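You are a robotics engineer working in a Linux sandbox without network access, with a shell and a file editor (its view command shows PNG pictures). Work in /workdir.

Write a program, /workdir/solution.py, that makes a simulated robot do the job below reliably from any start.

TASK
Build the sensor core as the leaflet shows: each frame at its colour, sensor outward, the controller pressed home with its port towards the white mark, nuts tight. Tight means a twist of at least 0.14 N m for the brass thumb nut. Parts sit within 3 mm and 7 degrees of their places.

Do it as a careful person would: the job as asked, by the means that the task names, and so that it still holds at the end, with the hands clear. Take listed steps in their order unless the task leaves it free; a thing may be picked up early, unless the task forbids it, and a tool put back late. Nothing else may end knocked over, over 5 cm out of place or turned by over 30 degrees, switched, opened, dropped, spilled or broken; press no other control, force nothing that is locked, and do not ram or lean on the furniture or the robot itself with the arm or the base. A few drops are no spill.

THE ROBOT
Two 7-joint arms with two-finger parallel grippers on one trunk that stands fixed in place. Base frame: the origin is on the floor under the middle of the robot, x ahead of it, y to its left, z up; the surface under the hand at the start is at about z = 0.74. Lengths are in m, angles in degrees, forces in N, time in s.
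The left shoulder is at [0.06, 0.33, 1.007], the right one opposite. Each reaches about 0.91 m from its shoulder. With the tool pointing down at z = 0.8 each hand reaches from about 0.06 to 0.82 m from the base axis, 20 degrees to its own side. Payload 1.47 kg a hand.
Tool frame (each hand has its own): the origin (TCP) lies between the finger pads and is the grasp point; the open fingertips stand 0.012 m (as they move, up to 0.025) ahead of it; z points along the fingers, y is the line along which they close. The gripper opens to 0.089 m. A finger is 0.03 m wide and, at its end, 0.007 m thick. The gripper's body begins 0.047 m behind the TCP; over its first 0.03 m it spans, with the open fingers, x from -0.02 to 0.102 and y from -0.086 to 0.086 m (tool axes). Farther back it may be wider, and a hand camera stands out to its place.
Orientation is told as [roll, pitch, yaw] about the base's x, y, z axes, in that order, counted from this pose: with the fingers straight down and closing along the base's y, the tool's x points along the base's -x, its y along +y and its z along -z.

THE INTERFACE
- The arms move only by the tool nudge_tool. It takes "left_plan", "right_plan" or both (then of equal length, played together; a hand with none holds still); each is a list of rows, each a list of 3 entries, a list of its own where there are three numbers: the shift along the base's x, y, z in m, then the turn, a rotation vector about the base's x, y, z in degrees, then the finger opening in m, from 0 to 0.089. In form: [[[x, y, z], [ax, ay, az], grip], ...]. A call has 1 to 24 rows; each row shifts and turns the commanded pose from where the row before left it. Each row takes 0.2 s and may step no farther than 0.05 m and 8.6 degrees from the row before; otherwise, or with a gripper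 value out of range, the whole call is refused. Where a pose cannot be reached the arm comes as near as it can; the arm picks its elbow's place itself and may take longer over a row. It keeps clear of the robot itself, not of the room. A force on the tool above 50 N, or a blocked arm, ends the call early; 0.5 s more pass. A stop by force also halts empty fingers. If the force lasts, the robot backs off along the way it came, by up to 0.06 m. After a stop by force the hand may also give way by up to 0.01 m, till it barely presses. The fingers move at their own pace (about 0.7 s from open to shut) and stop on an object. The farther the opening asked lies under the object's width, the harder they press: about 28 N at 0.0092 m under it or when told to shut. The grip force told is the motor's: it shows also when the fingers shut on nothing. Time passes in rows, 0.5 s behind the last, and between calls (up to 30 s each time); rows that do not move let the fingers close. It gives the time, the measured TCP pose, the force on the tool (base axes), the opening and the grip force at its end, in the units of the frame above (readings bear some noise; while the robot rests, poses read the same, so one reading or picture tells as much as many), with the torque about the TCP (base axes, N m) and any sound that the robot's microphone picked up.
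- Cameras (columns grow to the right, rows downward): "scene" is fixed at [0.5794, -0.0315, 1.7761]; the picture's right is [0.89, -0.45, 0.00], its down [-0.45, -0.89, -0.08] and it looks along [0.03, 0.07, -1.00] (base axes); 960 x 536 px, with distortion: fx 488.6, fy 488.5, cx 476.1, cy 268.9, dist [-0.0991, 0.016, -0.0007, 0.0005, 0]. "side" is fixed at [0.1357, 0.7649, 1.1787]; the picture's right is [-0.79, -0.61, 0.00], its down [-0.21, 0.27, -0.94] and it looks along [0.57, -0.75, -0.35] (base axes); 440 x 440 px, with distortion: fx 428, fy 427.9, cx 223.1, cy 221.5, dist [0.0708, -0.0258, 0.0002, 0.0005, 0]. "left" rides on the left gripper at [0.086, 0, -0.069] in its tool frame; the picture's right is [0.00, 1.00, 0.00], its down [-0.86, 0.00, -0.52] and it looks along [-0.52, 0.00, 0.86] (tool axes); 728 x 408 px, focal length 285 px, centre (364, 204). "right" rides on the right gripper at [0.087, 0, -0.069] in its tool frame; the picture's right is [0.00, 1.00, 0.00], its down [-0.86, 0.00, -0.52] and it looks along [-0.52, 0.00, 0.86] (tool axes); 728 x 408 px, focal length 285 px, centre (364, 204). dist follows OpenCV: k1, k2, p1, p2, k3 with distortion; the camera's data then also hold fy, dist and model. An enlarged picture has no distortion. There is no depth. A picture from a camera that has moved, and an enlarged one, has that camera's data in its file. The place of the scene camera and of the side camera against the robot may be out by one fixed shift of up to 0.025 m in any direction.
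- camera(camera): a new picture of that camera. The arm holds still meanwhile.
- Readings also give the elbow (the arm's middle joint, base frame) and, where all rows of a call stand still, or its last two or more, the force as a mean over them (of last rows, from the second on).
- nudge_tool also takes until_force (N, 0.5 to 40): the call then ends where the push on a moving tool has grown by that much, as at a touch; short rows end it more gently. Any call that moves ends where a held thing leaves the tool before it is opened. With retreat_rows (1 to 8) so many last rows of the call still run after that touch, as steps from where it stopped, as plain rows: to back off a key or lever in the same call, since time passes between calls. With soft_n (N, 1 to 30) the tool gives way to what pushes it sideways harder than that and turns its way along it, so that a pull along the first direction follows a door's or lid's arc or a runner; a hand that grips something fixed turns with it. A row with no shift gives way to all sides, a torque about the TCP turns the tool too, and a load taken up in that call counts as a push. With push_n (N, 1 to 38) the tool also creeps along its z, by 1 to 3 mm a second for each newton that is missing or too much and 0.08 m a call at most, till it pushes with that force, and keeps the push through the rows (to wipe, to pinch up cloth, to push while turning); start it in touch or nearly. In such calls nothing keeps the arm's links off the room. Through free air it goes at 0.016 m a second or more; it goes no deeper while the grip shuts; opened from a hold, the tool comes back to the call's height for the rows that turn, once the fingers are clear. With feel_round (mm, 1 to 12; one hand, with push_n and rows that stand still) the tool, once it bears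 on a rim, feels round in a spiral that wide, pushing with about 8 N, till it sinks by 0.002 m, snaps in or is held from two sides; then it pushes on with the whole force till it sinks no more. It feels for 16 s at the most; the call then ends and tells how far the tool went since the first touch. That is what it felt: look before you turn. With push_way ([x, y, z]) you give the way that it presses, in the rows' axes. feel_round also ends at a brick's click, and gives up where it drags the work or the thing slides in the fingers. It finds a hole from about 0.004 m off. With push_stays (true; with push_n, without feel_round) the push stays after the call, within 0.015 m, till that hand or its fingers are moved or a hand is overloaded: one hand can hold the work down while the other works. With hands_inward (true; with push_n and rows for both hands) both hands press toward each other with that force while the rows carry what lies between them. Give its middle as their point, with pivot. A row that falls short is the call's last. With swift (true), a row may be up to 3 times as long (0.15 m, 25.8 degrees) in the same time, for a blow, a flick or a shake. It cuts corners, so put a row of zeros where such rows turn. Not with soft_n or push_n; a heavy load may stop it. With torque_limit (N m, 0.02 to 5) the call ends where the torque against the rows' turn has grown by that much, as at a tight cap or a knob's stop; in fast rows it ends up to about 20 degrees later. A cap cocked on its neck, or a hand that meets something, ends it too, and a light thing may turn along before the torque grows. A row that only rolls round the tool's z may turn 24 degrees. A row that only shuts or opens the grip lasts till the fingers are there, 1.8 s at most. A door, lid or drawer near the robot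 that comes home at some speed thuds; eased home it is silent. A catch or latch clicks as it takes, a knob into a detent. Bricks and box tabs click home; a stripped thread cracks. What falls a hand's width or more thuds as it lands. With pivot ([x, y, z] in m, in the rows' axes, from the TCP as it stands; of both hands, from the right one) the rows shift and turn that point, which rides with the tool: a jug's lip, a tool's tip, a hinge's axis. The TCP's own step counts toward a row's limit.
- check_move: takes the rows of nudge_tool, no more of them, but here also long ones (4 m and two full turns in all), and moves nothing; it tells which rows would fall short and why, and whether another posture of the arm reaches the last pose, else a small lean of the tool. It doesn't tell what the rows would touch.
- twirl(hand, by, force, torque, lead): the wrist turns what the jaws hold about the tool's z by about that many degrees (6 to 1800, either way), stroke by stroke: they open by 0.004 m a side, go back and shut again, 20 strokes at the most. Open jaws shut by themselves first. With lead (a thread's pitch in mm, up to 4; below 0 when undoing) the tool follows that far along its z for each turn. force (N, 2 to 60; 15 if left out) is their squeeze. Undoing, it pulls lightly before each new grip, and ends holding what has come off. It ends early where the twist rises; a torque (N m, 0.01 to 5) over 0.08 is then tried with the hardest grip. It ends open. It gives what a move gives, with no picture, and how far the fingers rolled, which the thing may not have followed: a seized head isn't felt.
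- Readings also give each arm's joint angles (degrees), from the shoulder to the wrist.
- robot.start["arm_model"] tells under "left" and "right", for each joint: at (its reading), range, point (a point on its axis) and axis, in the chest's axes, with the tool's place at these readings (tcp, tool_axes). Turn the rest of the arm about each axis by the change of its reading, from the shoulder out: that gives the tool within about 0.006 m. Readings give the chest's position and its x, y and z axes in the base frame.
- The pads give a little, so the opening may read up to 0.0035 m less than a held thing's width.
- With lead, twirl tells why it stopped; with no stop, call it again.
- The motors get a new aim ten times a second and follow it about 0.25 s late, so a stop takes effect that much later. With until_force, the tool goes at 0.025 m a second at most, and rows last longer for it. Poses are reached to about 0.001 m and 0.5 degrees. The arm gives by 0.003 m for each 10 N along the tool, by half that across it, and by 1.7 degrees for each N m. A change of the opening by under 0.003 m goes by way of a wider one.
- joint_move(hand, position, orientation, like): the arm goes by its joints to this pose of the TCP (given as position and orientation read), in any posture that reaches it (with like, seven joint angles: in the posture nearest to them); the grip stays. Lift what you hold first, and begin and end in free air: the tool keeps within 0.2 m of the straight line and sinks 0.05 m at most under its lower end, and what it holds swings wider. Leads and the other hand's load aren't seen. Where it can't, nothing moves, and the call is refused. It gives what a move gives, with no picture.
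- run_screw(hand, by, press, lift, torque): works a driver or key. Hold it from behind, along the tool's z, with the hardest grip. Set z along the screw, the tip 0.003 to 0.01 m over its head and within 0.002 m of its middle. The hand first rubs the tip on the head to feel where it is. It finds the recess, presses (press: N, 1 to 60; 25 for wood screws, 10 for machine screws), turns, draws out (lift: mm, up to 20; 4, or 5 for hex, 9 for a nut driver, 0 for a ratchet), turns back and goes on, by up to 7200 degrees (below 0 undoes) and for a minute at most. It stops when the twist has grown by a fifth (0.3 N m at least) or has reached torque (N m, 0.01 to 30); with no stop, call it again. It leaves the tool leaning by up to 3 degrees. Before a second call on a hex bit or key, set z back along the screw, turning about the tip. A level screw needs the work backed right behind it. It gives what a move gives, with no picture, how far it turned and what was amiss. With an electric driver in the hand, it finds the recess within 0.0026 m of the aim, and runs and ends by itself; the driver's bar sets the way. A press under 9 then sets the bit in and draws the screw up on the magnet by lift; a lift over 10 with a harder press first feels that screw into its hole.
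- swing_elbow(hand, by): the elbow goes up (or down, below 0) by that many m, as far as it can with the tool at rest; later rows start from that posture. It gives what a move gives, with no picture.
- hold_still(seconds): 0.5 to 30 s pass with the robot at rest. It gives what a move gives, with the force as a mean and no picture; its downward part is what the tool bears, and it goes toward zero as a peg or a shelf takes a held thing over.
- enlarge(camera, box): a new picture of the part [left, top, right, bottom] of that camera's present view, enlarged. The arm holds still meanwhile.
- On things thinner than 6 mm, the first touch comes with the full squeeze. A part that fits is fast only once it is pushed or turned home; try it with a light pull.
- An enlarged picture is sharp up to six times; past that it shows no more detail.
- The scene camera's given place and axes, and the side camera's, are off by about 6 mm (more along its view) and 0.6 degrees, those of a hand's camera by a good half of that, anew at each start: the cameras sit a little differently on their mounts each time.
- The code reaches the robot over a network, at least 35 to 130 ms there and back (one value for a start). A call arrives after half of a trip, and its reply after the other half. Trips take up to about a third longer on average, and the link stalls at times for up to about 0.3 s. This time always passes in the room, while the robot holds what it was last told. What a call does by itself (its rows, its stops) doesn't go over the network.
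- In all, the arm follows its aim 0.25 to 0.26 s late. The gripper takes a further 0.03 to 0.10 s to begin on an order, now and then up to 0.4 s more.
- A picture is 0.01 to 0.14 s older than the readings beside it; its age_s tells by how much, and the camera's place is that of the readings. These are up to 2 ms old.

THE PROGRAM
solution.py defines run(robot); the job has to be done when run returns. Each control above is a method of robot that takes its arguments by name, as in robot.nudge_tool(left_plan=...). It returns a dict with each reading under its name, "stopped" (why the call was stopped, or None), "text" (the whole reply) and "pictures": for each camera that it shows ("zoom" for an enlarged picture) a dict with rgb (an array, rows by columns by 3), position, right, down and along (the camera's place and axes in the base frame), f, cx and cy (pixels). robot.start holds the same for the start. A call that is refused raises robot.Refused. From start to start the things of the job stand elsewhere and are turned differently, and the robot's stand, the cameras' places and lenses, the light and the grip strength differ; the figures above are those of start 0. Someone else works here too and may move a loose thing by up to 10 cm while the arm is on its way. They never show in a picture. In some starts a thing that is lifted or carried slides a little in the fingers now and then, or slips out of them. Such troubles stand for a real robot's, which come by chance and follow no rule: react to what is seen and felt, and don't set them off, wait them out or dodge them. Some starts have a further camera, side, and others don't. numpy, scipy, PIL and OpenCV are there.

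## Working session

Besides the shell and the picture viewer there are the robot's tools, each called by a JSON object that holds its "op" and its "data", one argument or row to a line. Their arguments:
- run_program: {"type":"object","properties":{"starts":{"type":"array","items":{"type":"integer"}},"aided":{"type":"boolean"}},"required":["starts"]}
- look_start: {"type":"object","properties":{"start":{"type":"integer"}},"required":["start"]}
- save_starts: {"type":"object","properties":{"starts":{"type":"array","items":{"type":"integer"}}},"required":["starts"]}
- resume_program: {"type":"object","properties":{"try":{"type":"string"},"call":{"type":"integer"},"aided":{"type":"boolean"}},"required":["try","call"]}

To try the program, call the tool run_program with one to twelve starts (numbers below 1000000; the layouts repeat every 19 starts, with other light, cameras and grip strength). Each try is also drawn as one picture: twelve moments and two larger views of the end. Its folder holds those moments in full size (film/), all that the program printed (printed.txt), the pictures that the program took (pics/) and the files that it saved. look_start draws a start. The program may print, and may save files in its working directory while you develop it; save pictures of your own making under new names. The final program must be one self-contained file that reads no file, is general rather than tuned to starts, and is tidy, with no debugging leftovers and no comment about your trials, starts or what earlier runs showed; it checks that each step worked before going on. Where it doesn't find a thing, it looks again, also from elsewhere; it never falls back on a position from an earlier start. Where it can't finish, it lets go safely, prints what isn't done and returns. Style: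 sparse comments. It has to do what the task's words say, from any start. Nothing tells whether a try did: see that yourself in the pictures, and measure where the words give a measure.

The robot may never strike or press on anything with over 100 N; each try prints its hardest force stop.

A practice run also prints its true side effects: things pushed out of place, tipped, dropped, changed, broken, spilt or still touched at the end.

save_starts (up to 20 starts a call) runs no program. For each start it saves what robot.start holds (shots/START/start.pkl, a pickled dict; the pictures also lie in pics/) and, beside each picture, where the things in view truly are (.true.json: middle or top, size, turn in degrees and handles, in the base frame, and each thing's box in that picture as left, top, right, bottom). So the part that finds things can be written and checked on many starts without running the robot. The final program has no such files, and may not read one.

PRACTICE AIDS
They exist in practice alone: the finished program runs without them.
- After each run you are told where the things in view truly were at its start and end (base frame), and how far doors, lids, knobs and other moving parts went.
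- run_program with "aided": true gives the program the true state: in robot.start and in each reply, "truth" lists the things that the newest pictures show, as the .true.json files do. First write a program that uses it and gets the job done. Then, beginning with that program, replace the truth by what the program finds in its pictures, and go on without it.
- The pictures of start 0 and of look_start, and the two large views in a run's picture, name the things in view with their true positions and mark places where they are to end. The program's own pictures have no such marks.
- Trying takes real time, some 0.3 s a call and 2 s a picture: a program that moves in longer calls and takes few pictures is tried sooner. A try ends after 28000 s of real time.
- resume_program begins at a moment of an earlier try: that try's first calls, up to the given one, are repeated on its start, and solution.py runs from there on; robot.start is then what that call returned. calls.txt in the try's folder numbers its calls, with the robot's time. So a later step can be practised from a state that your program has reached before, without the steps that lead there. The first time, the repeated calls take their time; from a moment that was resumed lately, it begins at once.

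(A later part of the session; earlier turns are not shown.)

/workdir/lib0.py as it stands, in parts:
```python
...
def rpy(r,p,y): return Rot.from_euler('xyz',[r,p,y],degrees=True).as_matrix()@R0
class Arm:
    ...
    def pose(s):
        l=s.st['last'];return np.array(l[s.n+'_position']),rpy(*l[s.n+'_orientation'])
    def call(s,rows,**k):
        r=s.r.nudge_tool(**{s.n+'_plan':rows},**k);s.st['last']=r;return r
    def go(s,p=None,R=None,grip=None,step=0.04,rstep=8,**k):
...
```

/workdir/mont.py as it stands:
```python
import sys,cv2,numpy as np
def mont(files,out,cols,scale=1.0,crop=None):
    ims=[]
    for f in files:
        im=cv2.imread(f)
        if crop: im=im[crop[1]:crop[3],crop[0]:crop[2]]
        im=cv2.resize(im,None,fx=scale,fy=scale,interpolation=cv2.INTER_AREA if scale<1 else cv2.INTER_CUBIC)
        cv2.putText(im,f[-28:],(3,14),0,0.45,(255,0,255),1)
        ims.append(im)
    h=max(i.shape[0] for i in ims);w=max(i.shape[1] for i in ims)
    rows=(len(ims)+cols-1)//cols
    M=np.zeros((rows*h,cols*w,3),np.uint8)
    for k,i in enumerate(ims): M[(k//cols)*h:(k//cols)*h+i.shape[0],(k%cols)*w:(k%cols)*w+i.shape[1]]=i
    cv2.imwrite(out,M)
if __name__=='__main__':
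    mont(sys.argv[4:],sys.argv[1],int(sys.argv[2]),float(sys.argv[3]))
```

View /workdir/v/a.png

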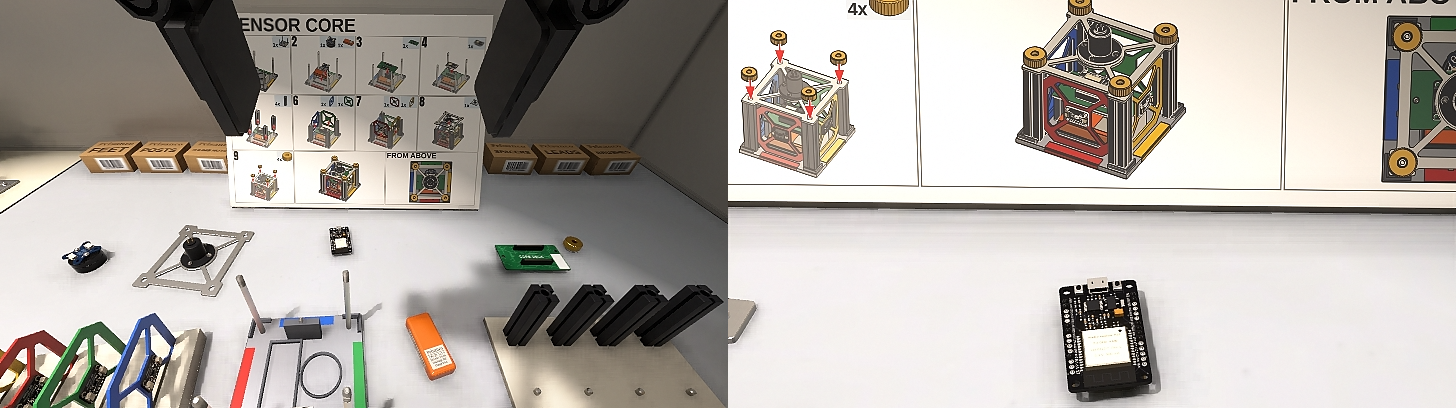

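```bash
cd /workdir; cat lib0.py - > solution.py <<'E'
def run(robot):
    st={'last':robot.start};L=Arm(robot,'left',st);R=Arm(robot,'right',st)
    L.go([0.35,0.45,1.07])
    r=R.go([0.60,0.09,1.02],rpy(0,-28,0))
    r=robot.camera(camera='right')
    R.go([0.62,0.06,1.02],rpy(0,-20,0))
    p=robot.camera(camera='right')['pictures']['right']
    def ray(p,u,v): return p['along']+p['right']*(u-p['cx'])/p['f']+p['down']*(v-p['cy'])/p['f']
    pts=[]
    for (x,y) in [(262,66),(324,66),(388,66),(452,66),(262,123),(324,123),(388,123),(452,123),(264,178),(340,178),(430,178)]:
        d=ray(p,728-x,408-y);n=np.array([-0.8,0,0.6]);t=(np.array([0.86,0,0.745])-p['position'])@n/(d@n)
        pts.append(p['position']+t*d)
    print(np.round(pts,3))
    R.go([0.66,0.08,1.0],rpy(0,-42,0))
    p=robot.camera(camera='right')['pictures']['right']
    for X in pts:
        d=X-p['position'];u=p['cx']+p['f']*(d@p['right'])/(d@p['along']);v=p['cy']+p['f']*(d@p['down'])/(d@p['along'])
        w=0.095/(d@p['along'])*285
        robot.enlarge(camera='right',box=[int(u-w),int(v-w*.56),int(u+w),int(v+w*.56)])
E
```

```text
(no output)
```

{"op": "run_program", "data": {
  "starts": [0]
}}

```text
start 0: the program ran to its end; ended at 10 s after 18 calls; force stops 0; side effects: none; picture: runs/004_start0/film.png
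truly, at the start (base frame, m): core base middle [0.623, 0.12, 0.793], turned -177.0 degrees; yellow sensor frame middle [0.586, 0.371, 0.786], turned 11.0 degrees; red sensor frame middle [0.594, 0.328, 0.786], turned 11.0 degrees; green sensor frame middle [0.603, 0.285, 0.786], turned 11.0 degrees; blue sensor frame middle [0.611, 0.241, 0.786], turned 11.0 degrees; black corner post middle [0.661, -0.103, 0.79], turned -90.0 degrees; black corner post middle [0.661, -0.151, 0.79], turned -90.0 degrees; black corner post middle [0.661, -0.199, 0.79], turned -90.0 degrees; black corner post middle [0.661, -0.247, 0.79], turned -90.0 degrees; orange battery pack middle [0.654, -0.01, 0.748], turned -163.0 degrees; drive motor middle [0.766, 0.435, 0.753], turned 158.0 degrees; green deck board middle [0.772, -0.171, 0.755], turned -90.0 degrees; top frame middle [0.778, 0.292, 0.755], turned 82.0 degrees; brass thumb nut middle [0.422, -0.032, 0.746], turned 149.0 degrees; brass thumb nut middle [0.469, -0.079, 0.746], turned -30.0 degrees; brass thumb nut middle [0.578, -0.23, 0.75], turned 151.0 degrees
truly, at the end (base frame, m): core base middle [0.623, 0.12, 0.793], turned -177.0 degrees; yellow sensor frame middle [0.586, 0.371, 0.786], turned 11.0 degrees; red sensor frame middle [0.594, 0.328, 0.786], turned 11.0 degrees; green sensor frame middle [0.603, 0.285, 0.786], turned 11.0 degrees; blue sensor frame middle [0.611, 0.241, 0.786], turned 11.0 degrees; black corner post middle [0.661, -0.103, 0.79], turned -90.0 degrees; black corner post middle [0.661, -0.151, 0.79], turned -90.0 degrees; black corner post middle [0.661, -0.199, 0.79], turned -90.0 degrees; black corner post middle [0.661, -0.247, 0.79], turned -90.0 degrees; orange battery pack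 middle [0.654, -0.01, 0.748], turned -163.0 degrees; drive motor middle [0.766, 0.435, 0.753], turned 158.0 degrees; green deck board middle [0.772, -0.171, 0.755], turned -90.0 degrees; top frame middle [0.778, 0.292, 0.755], turned 82.0 degrees; brass thumb nut middle [0.422, -0.032, 0.746], turned 149.0 degrees; brass thumb nut middle [0.469, -0.079, 0.746], turned -30.0 degrees; brass thumb nut middle [0.578, -0.23, 0.75], turned 151.0 degrees
left go [0.35 0.45 1.07] err [ 1.3 -0.6  0.2] [-0.2 -0.1 -0.1] F [1.1, -0.6, -0.3] gap 0.0891 None t 1.8 []
right go [0.6  0.09 1.02] err [-0.5 -0.2  3. ] [0.1 0.2 0. ] F [0.6, 0.9, -0.2] gap 0.0887 None t 4.8 []
right go [0.62 0.06 1.02] err [ 0.5  2.7 -1. ] [-0.2 -0.2  0. ] F [0.2, 0.1, 0.2] gap 0.0887 None t 6.6 []
[[ 1.007  0.224  0.941]
 [ 1.007  0.126  0.942]
 [ 1.008  0.024  0.942]
 [ 1.008 -0.078  0.942]
 [ 0.953  0.225  0.87 ]
 [ 0.954  0.126  0.87 ]
 [ 0.954  0.024  0.87 ]
 [ 0.954 -0.079  0.87 ]
 [ 0.901  0.223  0.799]
 [ 0.901  0.101  0.799]
 [ 0.901 -0.044  0.8  ]]
right go [0.66 0.08 1.  ] err [-1.5 -2.   1.2] [ 0.1  0.1 -0.2] F [1.3, 0.0, 0.1] gap 0.0887 None t 8.8 []
```

```bash
cd /workdir; python3 - <<'E'
import cv2,numpy as np,glob
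d=sorted(glob.glob('runs/*_start0'))[-1]+'/pics/'
fs=sorted(glob.glob(d+'*zoom.png'))
ims=[cv2.imread(f)[::-1,::-1][:,130:600] for f in fs]
ims+=[np.zeros_like(ims[0])]*(12-len(ims))
cv2.imwrite('v/a.png',np.vstack([np.hstack(ims[i*4:i*4+4]) for i in range(3)]))
E
```

```text
(no output)
```

View /workdir/v/a.png

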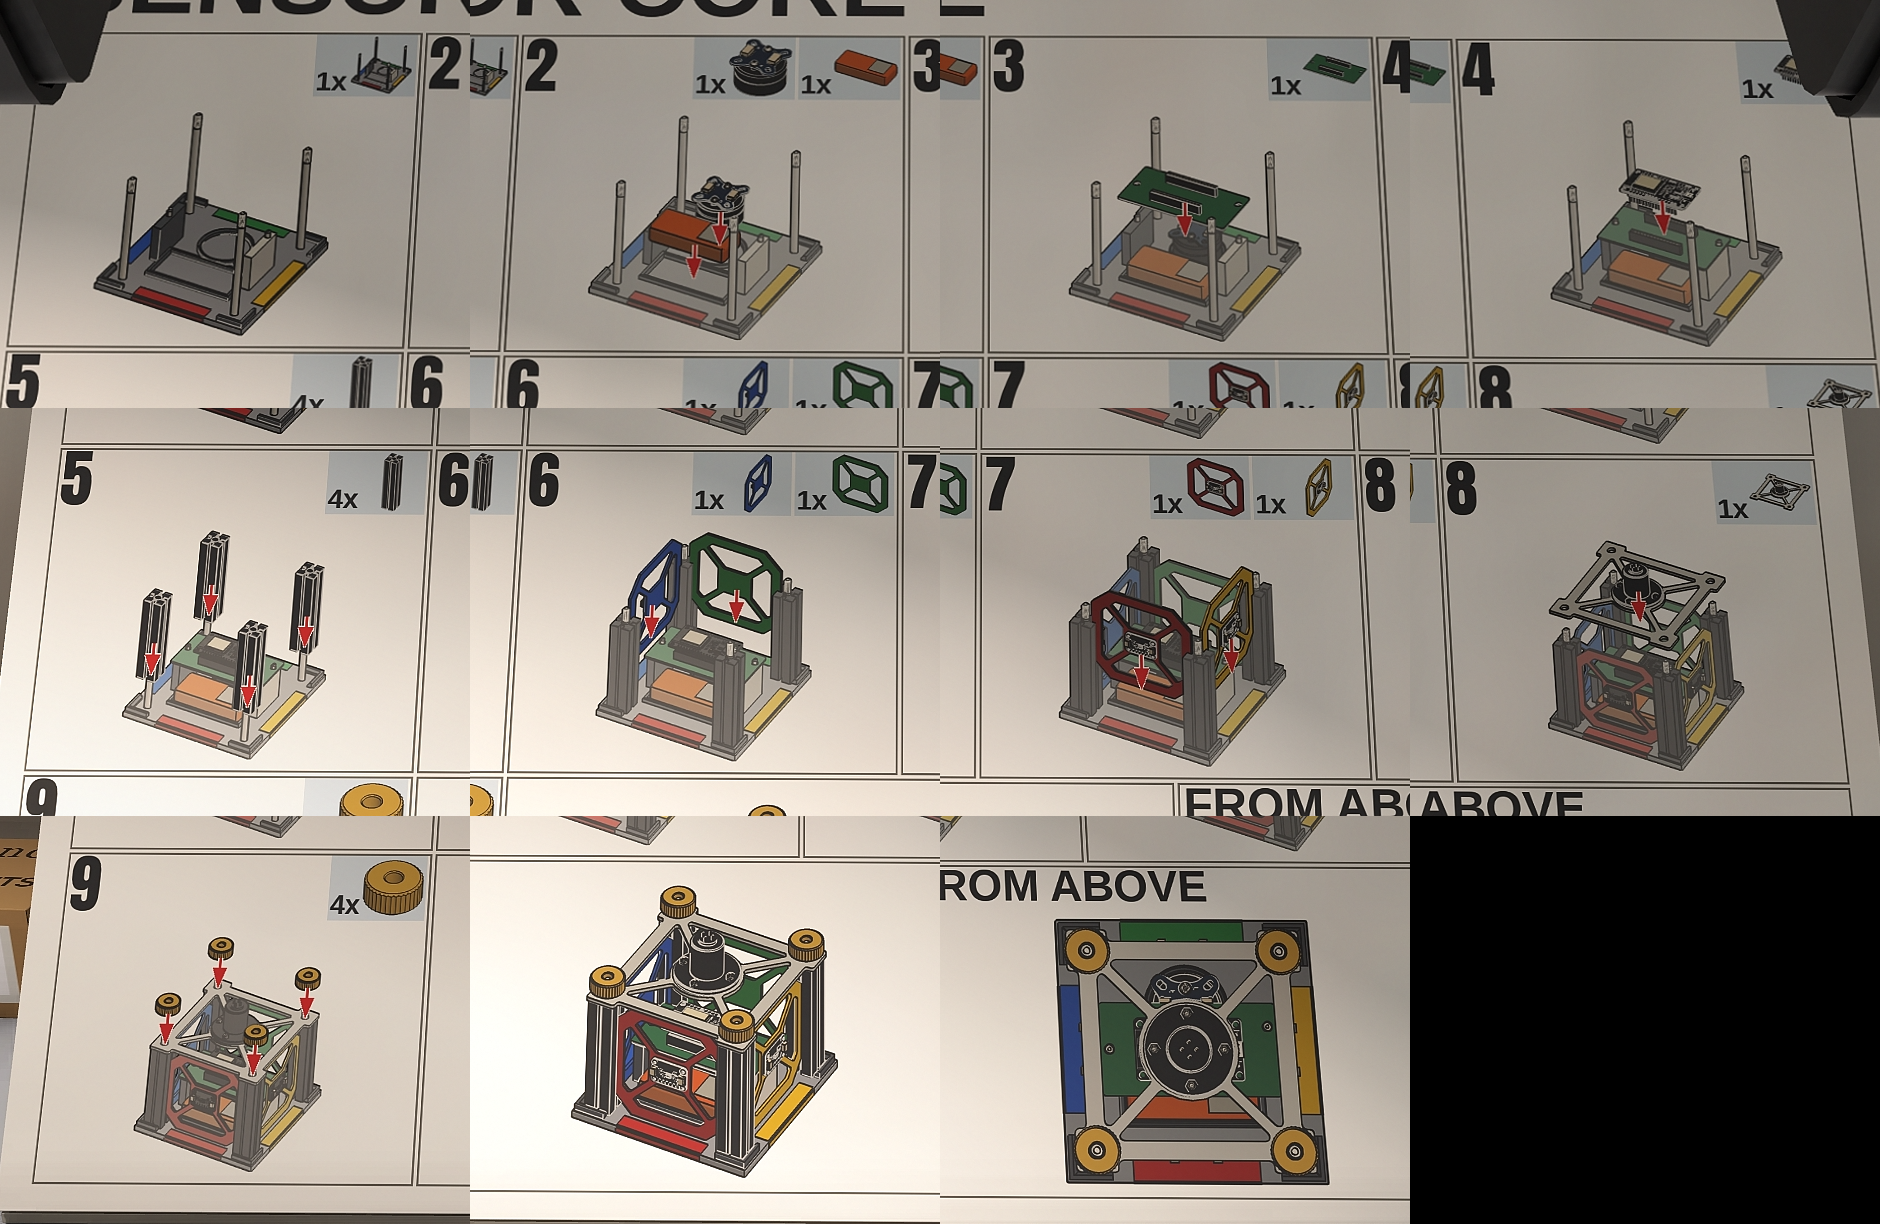

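```bash
cd /workdir; cat >> lib0.py <<'E'
CAMP=np.array([0.0865,0,-0.069])
def look(arm,X,yaw,dist,half,pitch=0,beta=15,extra=()):
    R=Rot.from_euler('z',yaw,degrees=True).as_matrix()@rpy(0,pitch,0)
    b=np.radians(beta);d=np.array([-np.sin(b),0,np.cos(b)])
    p=np.array(X)-R@(CAMP+d*dist)
    turn(arm,p,yaw,R)
    arm.st['last']=r=arm.r.hold_still(seconds=0.5)
    return shot(arm,X,half)
def turn(arm,p,yaw,R):
    y0=getattr(arm,'yaw',0);p0,Ra=arm.pose()
    if abs(yaw-y0)>150:
        arm.go((p+p0)/2,rpy(0,0,(yaw+y0)/2),step=0.03)
    arm.yaw=yaw;arm.go(p,R,step=0.03)
def shot(arm,X,half):
    p,R=arm.pose();d=R.T@(np.array(X)-p)-CAMP
    z=d@[-.5165,0,.8563];u=364+285.1*d[1]/z;v=204+285.1*(d@[-.8563,0,-.5165])/z;w=half/z*285
    box=[int(max(0,u-w*1.78)),int(max(0,v-w)),int(min(728,u+w*1.78)),int(min(408,v+w))]
    r=arm.r.enlarge(camera=arm.n,box=box)
    l=arm.st['last']
    arm.st.setdefault('log',[]).append(dict(pic=r['pictures']['zoom'],arm=arm.n,p=p,R=R,j=l[arm.n+'_joint angles'],gap=l[arm.n+'_finger_gap'],X=X))
    return r
E
cat lib0.py - > solution.py <<'E'
def run(robot):
    st={'last':robot.start};L=Arm(robot,'left',st);R=Arm(robot,'right',st)
    R.go([0.35,-0.40,1.05],rpy(0,0,-40));R.yaw=-40
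    for i in range(4):
        r=robot.hold_still(seconds=0.5);print(r['right_position'],r['right_orientation'])
    for i in range(3):
        r=R.call([[[0,0,0],[0,0,0],0.089]]);print(r['right_position'],r['right_orientation'],r['time'])
    for i in range(4):
        r=R.call([[[0.001,0,0],[0,0,0],0.089]]);print(r['right_position'],r['right_orientation'],r['time'])
    for i in range(4):
        r=R.call([[[-0.0003,0,0],[0,0,0.2],0.089]]);print(r['right_position'],r['right_orientation'],r['time'])
    B=[0.42,0.12,0.76]
    for yaw,pitch,beta,dist in [(11,15,15,0.24),(11,-10,25,0.24),(56,0,25,0.24),(101,0,25,0.24),(101,15,15,0.22),(191,0,25,0.24),(191,-15,20,0.3),(281,0,25,0.24),(281,15,15,0.22)]:
        look(L,B,yaw,dist,0.09,pitch,beta)
        print(st['last']['left_joint angles'])
    pickle.dump(st['log'],open('log.pkl','wb'))
E
```

```text
(no output)
```

{"op": "run_program", "data": {
  "starts": [3]
}}

```text
start 3: the program ran to its end; ended at 44 s after 43 calls; force stops 0; side effects: none; picture: runs/005_start3/film.png
truly, at the start (base frame, m): core base middle [0.423, 0.124, 0.793], turned -79.0 degrees; yellow sensor frame middle [0.512, 0.404, 0.786], turned -2.0 degrees; red sensor frame middle [0.51, 0.36, 0.786], turned -2.0 degrees; green sensor frame middle [0.508, 0.316, 0.786], turned -2.0 degrees; blue sensor frame middle [0.507, 0.272, 0.786], turned -2.0 degrees; black corner post middle [0.581, -0.089, 0.79], turned -93.0 degrees; black corner post middle [0.578, -0.137, 0.79], turned -93.0 degrees; black corner post middle [0.576, -0.185, 0.79], turned -93.0 degrees; black corner post middle [0.574, -0.233, 0.79], turned -93.0 degrees; orange battery pack middle [0.481, -0.004, 0.748], turned -117.0 degrees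; drive motor middle [0.557, 0.072, 0.753], turned -57.0 degrees; green deck board middle [0.732, -0.13, 0.755], turned -86.0 degrees; top frame middle [0.64, 0.347, 0.755], turned -91.0 degrees; brass thumb nut middle [0.421, -0.112, 0.746], turned -81.0 degrees; brass thumb nut middle [0.357, -0.077, 0.746], turned 173.0 degrees; brass thumb nut middle [0.416, -0.329, 0.746], turned -73.0 degrees
truly, at the end (base frame, m): core base middle [0.423, 0.124, 0.793], turned -79.0 degrees; yellow sensor frame middle [0.512, 0.404, 0.786], turned -2.0 degrees; red sensor frame middle [0.51, 0.36, 0.786], turned -2.0 degrees; green sensor frame middle [0.508, 0.316, 0.786], turned -2.0 degrees; blue sensor frame middle [0.507, 0.272, 0.786], turned -2.0 degrees; black corner post middle [0.581, -0.089, 0.79], turned -93.0 degrees; black corner post middle [0.578, -0.137, 0.79], turned -93.0 degrees; black corner post middle [0.576, -0.185, 0.79], turned -93.0 degrees; black corner post middle [0.574, -0.233, 0.79], turned -93.0 degrees; orange battery pack middle [0.481, -0.004, 0.748], turned -117.0 degrees; drive motor middle [0.557, 0.072, 0.753], turned -57.0 degrees; green deck board middle [0.732, -0.13, 0.755], turned -86.0 degrees; top frame middle [0.64, 0.347, 0.755], turned -91.0 degrees; brass thumb nut middle [0.421, -0.112, 0.746], turned -81.0 degrees; brass thumb nut middle [0.357, -0.077, 0.746], turned 173.0 degrees; brass thumb nut middle [0.416, -0.329, 0.746], turned -73.0 degrees
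right go [ 0.35 -0.4   1.05] err [-1.3 -3.6  0. ] [ 0.1 -0.1  0.1] F [-0.1, 0.1, -0.2] gap 0.0889 None t 2.4 []
[0.3491, -0.4032, 1.05] [0.0, 0.0, -39.8]
[0.3491, -0.4032, 1.05] [0.0, 0.0, -39.8]
[0.3491, -0.4032, 1.05] [0.0, 0.0, -39.8]
[0.3491, -0.4032, 1.05] [0.0, 0.0, -39.8]
[0.3491, -0.4032, 1.05] [0.0, 0.0, -39.8] 7.5
[0.3491, -0.4032, 1.05] [0.0, 0.0, -39.8] 8.3
[0.3491, -0.4032, 1.05] [0.0, 0.0, -39.8] 9.1
[0.3503, -0.4028, 1.05] [0.0, 0.0, -39.8] 9.9
[0.3514, -0.4022, 1.0501] [0.0, 0.0, -39.8] 10.7
[0.3522, -0.4019, 1.0498] [0.0, 0.0, -39.8] 11.5
[0.3535, -0.4007, 1.05] [0.0, 0.0, -39.8] 12.3
[0.3535, -0.4008, 1.0501] [0.0, 0.0, -39.8] 13.1
[0.353, -0.4001, 1.05] [0.0, 0.0, -39.8] 13.9
[0.3529, -0.4002, 1.049] [0.0, 0.0, -39.3] 14.7
[0.3529, -0.4002, 1.0491] [0.0, 0.0, -39.3] 15.5
left go [0.4845 0.1325 0.911 ] err [-0.2  0.2  1.6] [0.2 0.1 0. ] F [0.3, -0.3, 0.0] gap 0.0887 None t 17.2 []
[143.0, -26.6, -113.3, 108.9, -15.4, 72.5, -132.9]
left go [0.3803 0.1123 0.9037] err [-0.4 -0.4  0.3] [-0.1 -0.   0.1] F [-0.2, -0.5, -0.1] gap 0.0887 None t 20.0 []
[87.6, -23.0, -48.5, 144.4, -33.3, 49.6, -106.8]
left go [0.4117 0.1076 0.9085] err [ 0.5  0.2 -0.5] [-0.1  0.2 -0.1] F [0.4, -0.2, -0.4] gap 0.0887 None t 23.0 []
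[86.3, -9.5, -52.7, 133.3, -9.3, 52.9, -84.7]
left go [0.4228 0.1053 0.9085] err [-0.   0.3 -0.1] [-0.1  0.2  0.4] F [-0.2, 0.4, 0.3] gap 0.0887 None t 26.0 []
[80.1, -5.9, -47.6, 131.6, -5.3, 52.6, -43.0]
left go [0.4075 0.1845 0.891 ] err [ 0.8 -0.2 -2.2] [ 0.3 -0.2 -0. ] F [-0.3, -0.7, -1.5] gap 0.0887 None t 28.4 []
[72.2, -27.6, -55.9, 149.8, -15.4, 39.7, -49.7]
left go [0.4347 0.1228 0.9085] err [-0.8 -0.   1.7] [ 0.1 -0.3  0. ] F [-0.1, 1.0, 1.3] gap 0.0887 None t 32.6 []
[60.3, -4.9, -30.8, 131.6, -3.4, 52.4, 42.5]
left go [0.4894 0.1335 0.9615] err [-1.1 -0.4  0.5] [-0.2  0.2  0.2] F [0.4, 0.3, 0.1] gap 0.0887 None t 35.0 []
[55.7, 13.6, -38.8, 102.7, 15.8, 80.8, 23.4]
left go [0.4172 0.1347 0.9085] err [ 1.6  0.4 -1. ] [-0.1 -0.   0.3] F [-0.3, 0.2, -0.1] gap 0.0887 None t 39.3 []
[59.1, -8.4, -30.0, 135.3, -5.2, 52.1, 133.8]
left go [0.4325 0.0555 0.891 ] err [1.2 1.2 1.7] [ 0.3  0.2 -0. ] F [0.0, 0.0, 0.3] gap 0.0887 None t 42.5 []
[67.5, 14.1, -29.0, 112.9, -3.2, 66.6, 141.0]
```

```bash
cd /workdir; d=$(ls -d runs/* | tail -1); ls $d; python3 mont.py v/a.png 3 0.9 $d/pics/*zoom.png
```

```text
calls.txt
film
film.png
log.pkl
pics
printed.txt
solution.py
```

View /workdir/v/a.png

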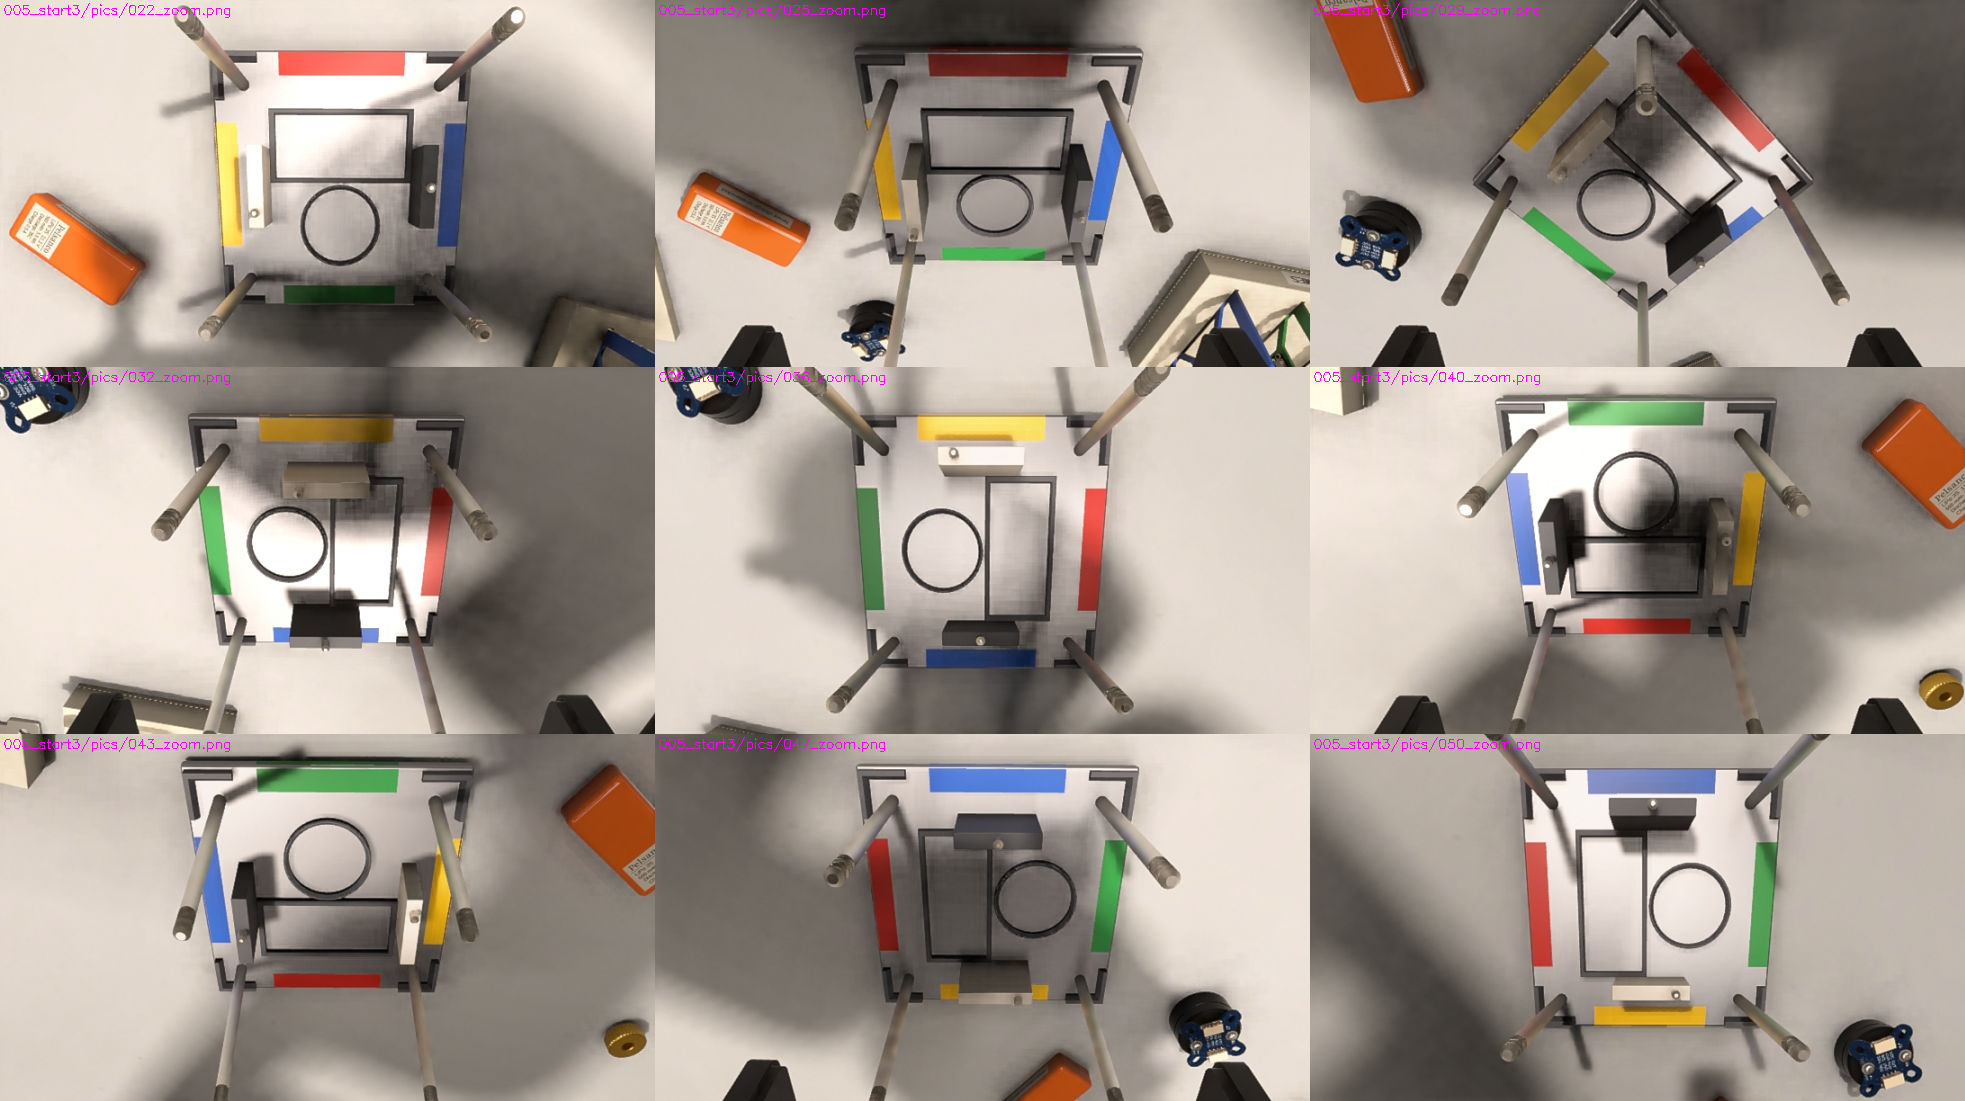

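```bash
cd /workdir; cat > cal0.py <<'E'
import pickle,numpy as np,cv2,sys
from scipy.spatial.transform import Rotation as Rot
from scipy.optimize import least_squares
from scipy.ndimage import map_coordinates
def campose(pic,cal):
    A=np.array([pic['right'],pic['down'],pic['along']]).T
    u,_,vt=np.linalg.svd(A);A=u@vt
    return np.array(pic['position'])+A@cal[:3],A@Rot.from_rotvec(cal[3:6]).as_matrix()
def proj(pic,cal,X):
    o,A=campose(pic,cal);d=(X-o)@A
    f=pic['f']*(1+(cal[6] if len(cal)>6 else 0))
    return np.stack([pic['cx']+f*d[...,0]/d[...,2],pic['cy']+f*d[...,1]/d[...,2]],-1)
def Rz(a): c,s=np.cos(a),np.sin(a);return np.array([[c,-s,0],[s,c,0],[0,0,1]])
def strips(g):
    h,a,b=g;P=[];N=[]
    for k in range(4):
        R=Rz(k*np.pi/2)
        for t in np.linspace(-.92,.92,24): P.append(R@[a,t*h,0]);N.append(R@[0,1,0])
        for s in(-1,1):
            for t in np.linspace(.15,.7,5): P.append(R@[a+(b-a)*t,s*h,0]);N.append(R@[-s,0,0])
    return np.array(P),np.array(N)
def chroma(rgb):
    f=np.log(rgb.astype(np.float32)+8);return cv2.GaussianBlur(f.max(2)-f.min(2),(0,0),0.8)
if __name__=='__main__':
  log=pickle.load(open(sys.argv[1],'rb'))
  x=np.r_[np.zeros(7),0.423,0.124,0.746,np.radians(-79),0,0,0.03,0.05,0.061]
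  def world(x,P): return P@(Rz(x[10])@Rot.from_rotvec([x[11],x[12],0]).as_matrix()).T+x[7:10]
  for it,w in enumerate([20,12,8,4,3,3]):
    obs=[]
    P,T=strips(x[13:])
    for l in log:
        pic=l['pic'];C=chroma(pic['rgb']);u=proj(pic,x[:7],world(x,P));t=proj(pic,x[:7],world(x,P+T*1e-4))-u;t/=np.linalg.norm(t,axis=1)[:,None]
        n=np.c_[-t[:,1],t[:,0]]
        s=np.arange(-w-1,w+1.01,0.25)
        q=u[:,None]+s[None,:,None]*n[:,None]
        v=map_coordinates(C,[q[...,1]-0.5,q[...,0]-0.5],order=1,mode='nearest');g=(v[:,8:]-v[:,:-8])
        if it==0: sg=1
        g=-g if True else g
        g=np.abs(g) if it>1 else np.maximum(g*(1 if sys.argv[2]=='1' else -1),0)
        k=g.argmax(1);ok=g.max(1)>0.15
        obs.append((ok,u+s[4:-4][k][:,None]*n,n))
    def res(x):
        P,T=strips(x[13:]);W=world(x,P)
        return np.concatenate([((proj(l['pic'],x[:7],W)-m)*n).sum(1)[ok] for l,(ok,m,n) in zip(log,obs)]+[[x[6]*1e5,(x[15]-0.061)*1e5]])
    r=least_squares(res,x,loss='cauchy',f_scale=max(0.4,w/8),x_scale=1e-3);x=r.x
    print(w,len(r.fun),np.median(np.abs(r.fun)).round(3),np.round(x[:3]*1e3,2),np.round(np.degrees(x[3:6]),3),np.round(x[7:10],5),np.degrees(x[10:13]).round(2),(x[13:]*1e3).round(2))
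  for l,(ok,m,n) in zip(log,obs):
    W=world(x,P);e=((proj(l['pic'],x[:7],W)-m)*n).sum(1)[ok]
    def r2(d): return ((proj(l['pic'],x[:7],W+[d[0],d[1],0])-m)*n).sum(1)[ok]
    print(round(l['pic']['f']),np.median(np.abs(e)).round(2),(least_squares(r2,[0,0],loss='cauchy',f_scale=.4,x_scale=1e-3).x*1e3).round(2), l['R'].T@(l['pic']['position']-l['p']),(l['R'].T@l['pic']['along']).round(4))
  pickle.dump(x,open('calx.pkl','wb'))
E
python3 cal0.py runs/005_start3/log.pkl 1; python3 cal0.py runs/005_start3/log.pkl 0
```

```text
20 622 0.34 [-2.45  1.81  6.79] [ 0.37   0.111 -0.408] [0.42281 0.12411 0.74724] [-78.74  -0.17   0.17] [29.52 59.97 61.  ]
12 1080 0.469 [-2.14 -1.35  2.89] [-0.625 -0.004 -0.311] [0.4227  0.12394 0.74944] [-7.886e+01  1.000e-02 -2.500e-01] [29.67 61.08 61.  ]
8 1073 0.441 [-1.96 -1.31  2.74] [-0.627 -0.04  -0.304] [0.42269 0.12395 0.7495 ] [-7.886e+01 -2.000e-02 -2.300e-01] [29.72 61.1  61.  ]
4 1071 0.419 [-1.89 -1.25  2.78] [-0.615 -0.063 -0.274] [0.42267 0.12396 0.74953] [-7.889e+01 -5.000e-02 -2.300e-01] [29.71 61.08 61.  ]
3 1074 0.379 [-2.   -1.27  2.79] [-0.619 -0.053 -0.226] [0.42265 0.12398 0.74949] [-78.91  -0.08  -0.21] [29.7  61.05 61.  ]
3 1074 0.452 [-1.99 -1.47  2.96] [-0.649 -0.032 -0.316] [0.42268 0.12393 0.74956] [-7.884e+01  3.000e-02 -4.100e-01] [29.65 61.08 61.  ]
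526 0.5 [ 0.07 -0.02] [ 0.08631893 -0.00018138 -0.0694394 ] [-5.158e-01  6.000e-04  8.568e-01]
541 0.41 [-0.21 -0.02] [ 0.08651189 -0.00018443 -0.06988412] [-5.159e-01 -6.000e-04  8.566e-01]
541 0.66 [-0.24  0.22] [ 0.086549    0.00011696 -0.06974895] [-5.161e-01 -4.000e-04  8.566e-01]
538 0.5 [0.33 0.16] [ 0.08654908 -0.00017835 -0.06945009] [-5.168e-01  3.000e-04  8.560e-01]
475 0.34 [ 0.03 -0.14] [ 8.67076267e-02 -7.23540562e-05 -6.96626316e-02] [-5.168e-01  5.000e-04  8.561e-01]
544 0.29 [-0.03  0.09] [ 0.0867353  -0.00021958 -0.06934681] [-5.172e-01  4.000e-04  8.559e-01]
665 0.4 [-0.11  0.09] [ 0.08645291 -0.00021081 -0.06978646] [-5.171e-01 -2.000e-04  8.560e-01]
538 0.39 [0.08 0.1 ] [ 8.65227185e-02  2.98732438e-05 -6.97511168e-02] [-0.5169 -0.0012  0.856 ]
486 0.58 [ 0.08 -0.16] [ 8.69762247e-02  3.87620836e-05 -6.90838971e-02] [-0.5182 -0.0012  0.8553]
20 840 0.198 [-2.33  0.65  2.46] [-0.181  0.073 -0.446] [0.42279 0.1241  0.74877] [-7.882e+01 -0.000e+00  3.000e-02] [21.09 51.48 61.  ]
12 829 0.22 [-2.22  0.69  2.13] [-0.193  0.048 -0.459] [0.42278 0.12411 0.74887] [-7.868e+01  4.000e-02  1.000e-02] [20.67 51.54 61.  ]
8 836 0.24 [-2.19  0.73  2.3 ] [-0.175  0.044 -0.46 ] [0.42277 0.12411 0.74881] [-7.866e+01  4.000e-02 -0.000e+00] [20.73 51.51 61.  ]
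4 834 0.234 [-2.22  0.73  2.13] [-0.183  0.05  -0.46 ] [0.42277 0.1241  0.74883] [-7.868e+01  2.000e-02  3.000e-02] [20.66 51.53 61.  ]
3 833 0.242 [-2.22  0.74  2.08] [-0.18   0.049 -0.459] [0.42277 0.12411 0.74881] [-7.868e+01  2.000e-02  1.000e-02] [20.62 51.55 61.  ]
3 833 0.244 [-2.24  0.75  2.19] [-0.173  0.051 -0.455] [0.42277 0.1241  0.7488 ] [-7.868e+01  2.000e-02  1.000e-02] [20.57 51.53 61.  ]
526 0.28 [0.07 0.05] [ 0.08631893 -0.00018138 -0.0694394 ] [-5.158e-01  6.000e-04  8.568e-01]
541 0.2 [ 0.03 -0.08] [ 0.08651189 -0.00018443 -0.06988412] [-5.159e-01 -6.000e-04  8.566e-01]
541 0.2 [-0.09  0.01] [ 0.086549    0.00011696 -0.06974895] [-5.161e-01 -4.000e-04  8.566e-01]
538 0.3 [0.11 0.12] [ 0.08654908 -0.00017835 -0.06945009] [-5.168e-01  3.000e-04  8.560e-01]
475 0.14 [-0.01  0.  ] [ 8.67076267e-02 -7.23540562e-05 -6.96626316e-02] [-5.168e-01  5.000e-04  8.561e-01]
544 0.06 [-0.  -0.1] [ 0.0867353  -0.00021958 -0.06934681] [-5.172e-01  4.000e-04  8.559e-01]
665 0.22 [-0.    0.01] [ 0.08645291 -0.00021081 -0.06978646] [-5.171e-01 -2.000e-04  8.560e-01]
538 0.21 [ 0.01 -0.05] [ 8.65227185e-02  2.98732438e-05 -6.97511168e-02] [-0.5169 -0.0012  0.856 ]
486 0.21 [-0.06  0.1 ] [ 8.69762247e-02  3.87620836e-05 -6.90838971e-02] [-0.5182 -0.0012  0.8553]
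```

```bash
cd /workdir; sed -i 's/N.append(R@\[-s,0,0\])/N.append(R@[s,0,0])/' cal0.py; python3 cal0.py runs/005_start3/log.pkl 0 | sed -n 6p;  python3 - <<'E'
import pickle,numpy as np,cv2
p=pickle.load(open('shots/3/start.pkl','rb'))['pictures']['scene']
print({k:v for k,v in p.items() if k!='rgb'})
for u,v in [(412,345),((1583-1268)/.66,208/.66),((1466-1268)/.66,153/.66)]:
    K=np.array([[p['f'],0,p['cx']],[0,p['fy'],p['cy']],[0,0,1]])
    x,y=cv2.undistortPoints(np.array([[[u,v]]],float),K,np.array(p['dist']))[0,0]
    d=p['along']+x*p['right']+y*p['down'];print(p['position']+d*(0.755-p['position'][2])/d[2])
E
cat lib0.py - > solution.py <<'E'
def run(robot):
    st={'last':robot.start};L=Arm(robot,'left',st);R=Arm(robot,'right',st)
    R.go([0.35,-0.40,1.05],rpy(0,0,-40));R.yaw=-40
    def series(A,X,half,views):
        for v in views: look(A,X,v[0],v[3],half,v[1],v[2])
    series(L,[0.557,0.072,0.76],0.028,[(33,10,10,0.2),(33,-20,30,0.2),(123,0,25,0.2),(213,0,30,0.2)])
    series(L,[0.64,0.347,0.755],0.07,[(200,0,10,0.22),(89,0,30,0.22),(30,-15,30,0.22)])
    series(L,[0.507,0.272,0.79],0.055,[(88,-25,35,0.2),(88,-10,25,0.2),(178,0,5,0.2)])
    series(L,[0.512,0.404,0.79],0.055,[(268,-25,35,0.2)])
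    series(L,[0.481,-0.004,0.755],0.035,[(153,10,10,0.2),(63,-20,30,0.2)])
    L.go([0.4,0.4,1.05],rpy(0,0,60));L.yaw=60
    B=[0.42,0.12,0.76]
    series(R,B,0.09,[(0,15,15,0.24),(0,-10,25,0.24),(-79,0,25,0.24),(-169,0,25,0.24),(-259,0,25,0.24)])
    series(R,[0.581,-0.089,0.832],0.016,[(-183,0,0,0.16),(-183,0,25,0.16)])
    series(R,[0.581,-0.089,0.79],0.06,[(-93,-25,35,0.2)])
    series(R,[0.421,-0.112,0.75],0.018,[(-93,5,5,0.16),(-93,-20,30,0.16)])
    series(R,[0.66,-0.015,0.755],0.035,[(-170,0,5,0.2),(-80,0,30,0.2),(-20,-25,35,0.2)])
    series(R,[0.732,-0.13,0.755],0.04,[(-10,-25,30,0.2),(-30,-8,10,0.2),(-86,0,25,0.2)])
    pickle.dump(st['log'],open('log.pkl','wb'))
E
```

```text
3 1150 0.246 [-2.28  0.68  2.56] [-0.172  0.065 -0.469] [0.42277 0.12409 0.74874] [-78.69  -0.     0.09] [29.87 51.46 61.  ]
{'position': array([0.7575, 0.1769, 1.6985]), 'right': array([-0.4251,  0.9051,  0.    ]), 'down': array([ 0.8548,  0.4015, -0.3287]), 'along': array([-0.2975, -0.1397, -0.9444]), 'f': 532.6, 'cx': 476.1, 'cy': 268.9, 'fy': 532.5, 'dist': array([-0.0991,  0.016 , -0.0007,  0.0005,  0.    ]), 'model': 'radial', 'age_s': 0.075}
[ 0.63999566 -0.00527499  0.755     ]
[0.54016922 0.07721132 0.755     ]
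[ 0.53687874 -0.30524537  0.755     ]
```

{"op": "run_program", "data": {
  "starts": [3]
}}

```text
start 3: the program ran to its end; ended at 115 s after 89 calls; force stops 0; side effects: none; picture: runs/006_start3/film.png
truly, at the start (base frame, m): core base middle [0.423, 0.124, 0.793], turned -79.0 degrees; yellow sensor frame middle [0.512, 0.404, 0.786], turned -2.0 degrees; red sensor frame middle [0.51, 0.36, 0.786], turned -2.0 degrees; green sensor frame middle [0.508, 0.316, 0.786], turned -2.0 degrees; blue sensor frame middle [0.507, 0.272, 0.786], turned -2.0 degrees; black corner post middle [0.581, -0.089, 0.79], turned -93.0 degrees; black corner post middle [0.578, -0.137, 0.79], turned -93.0 degrees; black corner post middle [0.576, -0.185, 0.79], turned -93.0 degrees; black corner post middle [0.574, -0.233, 0.79], turned -93.0 degrees; orange battery pack middle [0.481, -0.004, 0.748], turned -117.0 degrees; drive motor middle [0.557, 0.072, 0.753], turned -57.0 degrees; green deck board middle [0.732, -0.13, 0.755], turned -86.0 degrees; top frame middle [0.64, 0.347, 0.755], turned -91.0 degrees; brass thumb nut middle [0.421, -0.112, 0.746], turned -81.0 degrees; brass thumb nut middle [0.357, -0.077, 0.746], turned 173.0 degrees; brass thumb nut middle [0.416, -0.329, 0.746], turned -73.0 degrees
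truly, at the end (base frame, m): core base middle [0.423, 0.124, 0.793], turned -79.0 degrees; yellow sensor frame middle [0.512, 0.404, 0.786], turned -2.0 degrees; red sensor frame middle [0.51, 0.36, 0.786], turned -2.0 degrees; green sensor frame middle [0.508, 0.316, 0.786], turned -2.0 degrees; blue sensor frame middle [0.507, 0.272, 0.786], turned -2.0 degrees; black corner post middle [0.581, -0.089, 0.79], turned -93.0 degrees; black corner post middle [0.578, -0.137, 0.79], turned -93.0 degrees; black corner post middle [0.576, -0.185, 0.79], turned -93.0 degrees; black corner post middle [0.574, -0.233, 0.79], turned -93.0 degrees; orange battery pack middle [0.481, -0.004, 0.748], turned -117.0 degrees; drive motor middle [0.557, 0.072, 0.753], turned -57.0 degrees; green deck board middle [0.732, -0.13, 0.755], turned -86.0 degrees; top frame middle [0.64, 0.347, 0.755], turned -91.0 degrees; brass thumb nut middle [0.421, -0.112, 0.746], turned -81.0 degrees; brass thumb nut middle [0.357, -0.077, 0.746], turned 173.0 degrees; brass thumb nut middle [0.416, -0.329, 0.746], turned -73.0 degrees
  0.7 -0.8] [-0.1  0.1  0.2] F [-0.6, -0.4, 0.1] gap 0.0887 None t 33.7 []
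left go [0.438  0.2744 0.9202] err [ 1.4 -0.3 -0.4] [-0.  -0.2 -0.1] F [0.8, -0.3, 0.3] gap 0.0887 None t 37.9 []
left go [0.5143 0.4696 0.864 ] err [-2.   0.6  0.7] [ 0.   0.1 -0. ] F [0.1, 0.8, -0.3] gap 0.0887 None t 42.2 []
left go [0.4158 0.0292 0.872 ] err [2.7 2.5 0.7] [0.2 0.1 0.3] F [0.0, 0.8, -0.2] gap 0.0887 None t 47.4 []
left go [ 0.4591 -0.0471  0.8483] err [-2.   3.1  1.9] [-1.8 -0.1  4.7] F [-0.6, 0.6, 0.6] gap 0.0887 None t 51.6 []
left go [0.4  0.4  1.05] err [0.5 2.6 1.3] [ 0.1 -0.3 -0.5] F [0.1, -0.2, 0.9] gap 0.0887 None t 56.0 []
right go [0.4857 0.12   0.911 ] err [ 1.5  6.3 -1.7] [-0.4 -0.2  0. ] F [0.2, -0.8, -0.7] gap 0.0889 None t 60.5 []
right go [0.3795 0.12   0.9037] err [-0.4 -1.7 -0.2] [0.2 0.2 0.2] F [-1.1, -0.7, 0.0] gap 0.0889 None t 63.3 []
right go [0.4172 0.1347 0.9085] err [-0.1 -0.4  0.8] [-0.1  0.2 -0.2] F [0.0, 0.1, -0.6] gap 0.0889 None t 67.2 []
right go [0.4347 0.1228 0.9085] err [ 0.1 -0.7 -1. ] [-0.3  0.1 -0.2] F [-0.5, 0.1, 0.1] gap 0.0889 None t 71.4 []
right go [0.4228 0.1053 0.9085] err [ 0.3 -0.6 -0.2] [-0.1 -0.   0.1] F [-0.7, -0.6, 0.4] gap 0.0889 None t 75.6 []
right go [ 0.4946 -0.0845  0.923 ] err [-0.3  0.3  0.6] [ 0.2 -0.  -0.3] F [-0.4, -0.1, 1.3] gap 0.0889 None t 79.6 []
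right go [ 0.5621 -0.088   0.908 ] err [ 0.7  1.8 -0.2] [0.1 0.1 0.2] F [0.7, -0.7, 0.1] gap 0.0889 None t 82.0 []
right go [ 0.5844 -0.0234  0.864 ] err [-1.  -1.7  0.7] [-0.3 -0.2  0.2] F [0.8, 0.4, 0.6] gap 0.0889 None t 86.1 []
right go [ 0.4168 -0.192   0.8337] err [1.1 0.2 1.3] [ 0.1  0.1 -0.1] F [0.4, -0.3, 0.2] gap 0.0889 None t 89.7 []
right go [ 0.4219 -0.0943  0.8176] err [-0.7 -2.7 -0.3] [-0.1 -0.1  0. ] F [-0.1, -0.1, 0.7] gap 0.0889 None t 92.3 []
right go [ 0.592  -0.027   0.8852] err [ 0.9  1.6 -1.6] [ 0.3  0.2 -0. ] F [-0.4, -0.8, -0.1] gap 0.0889 None t 96.1 []
right go [ 0.6577 -0.0017  0.8592] err [-1.8  1.2 -1.3] [-0.2  0.1 -0.2] F [0.1, 0.4, 0.4] gap 0.0889 None t 100.3 []
right go [0.5983 0.0075 0.829 ] err [ 0.9 -0.5 -0. ] [0.  0.3 0.1] F [0.9, -0.2, -0.8] gap 0.0889 None t 103.8 []
right go [ 0.6766 -0.1202  0.8437] err [-2.   0.4  0.2] [ 0.2 -0.2  0.1] F [-0.1, 0.4, 0.2] gap 0.0889 None t 106.6 []
right go [ 0.761  -0.1467  0.8889] err [0.4 1.6 1.8] [-0.4 -0.   0.3] F [-0.3, 0.2, 0.0] gap 0.0889 None t 110.0 []
right go [ 0.7321 -0.132   0.8673] err [-0.  -0.4 -1.9] [-0.1 -0.2 -0.2] F [-0.2, 0.6, -0.3] gap 0.0889 None t 114.2 []
```

```bash
cd /workdir; d=$(ls -d runs/* | tail -1); python3 - $d <<'E'
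import sys,pickle,cv2,numpy as np
log=pickle.load(open(sys.argv[1]+'/log.pkl','rb'))
def m(ix,out,cols):
    ims=[]
    for i in ix:
        im=log[i]['pic']['rgb'][:,110:618,::-1].copy();cv2.putText(im,str(i),(5,20),0,.7,(255,0,255),2);ims.append(im)
    while len(ims)%cols: ims.append(ims[0]*0)
    cv2.imwrite(out,np.vstack([np.hstack(ims[i:i+cols]) for i in range(0,len(ims),cols)]))
m(range(12),'v/a.png',4)
m([12]+list(range(18,len(log))),'v/b.png',4)
pickle.dump(log[13:18],open('r3.pkl','wb'))
E
```

```text
(no output)
```

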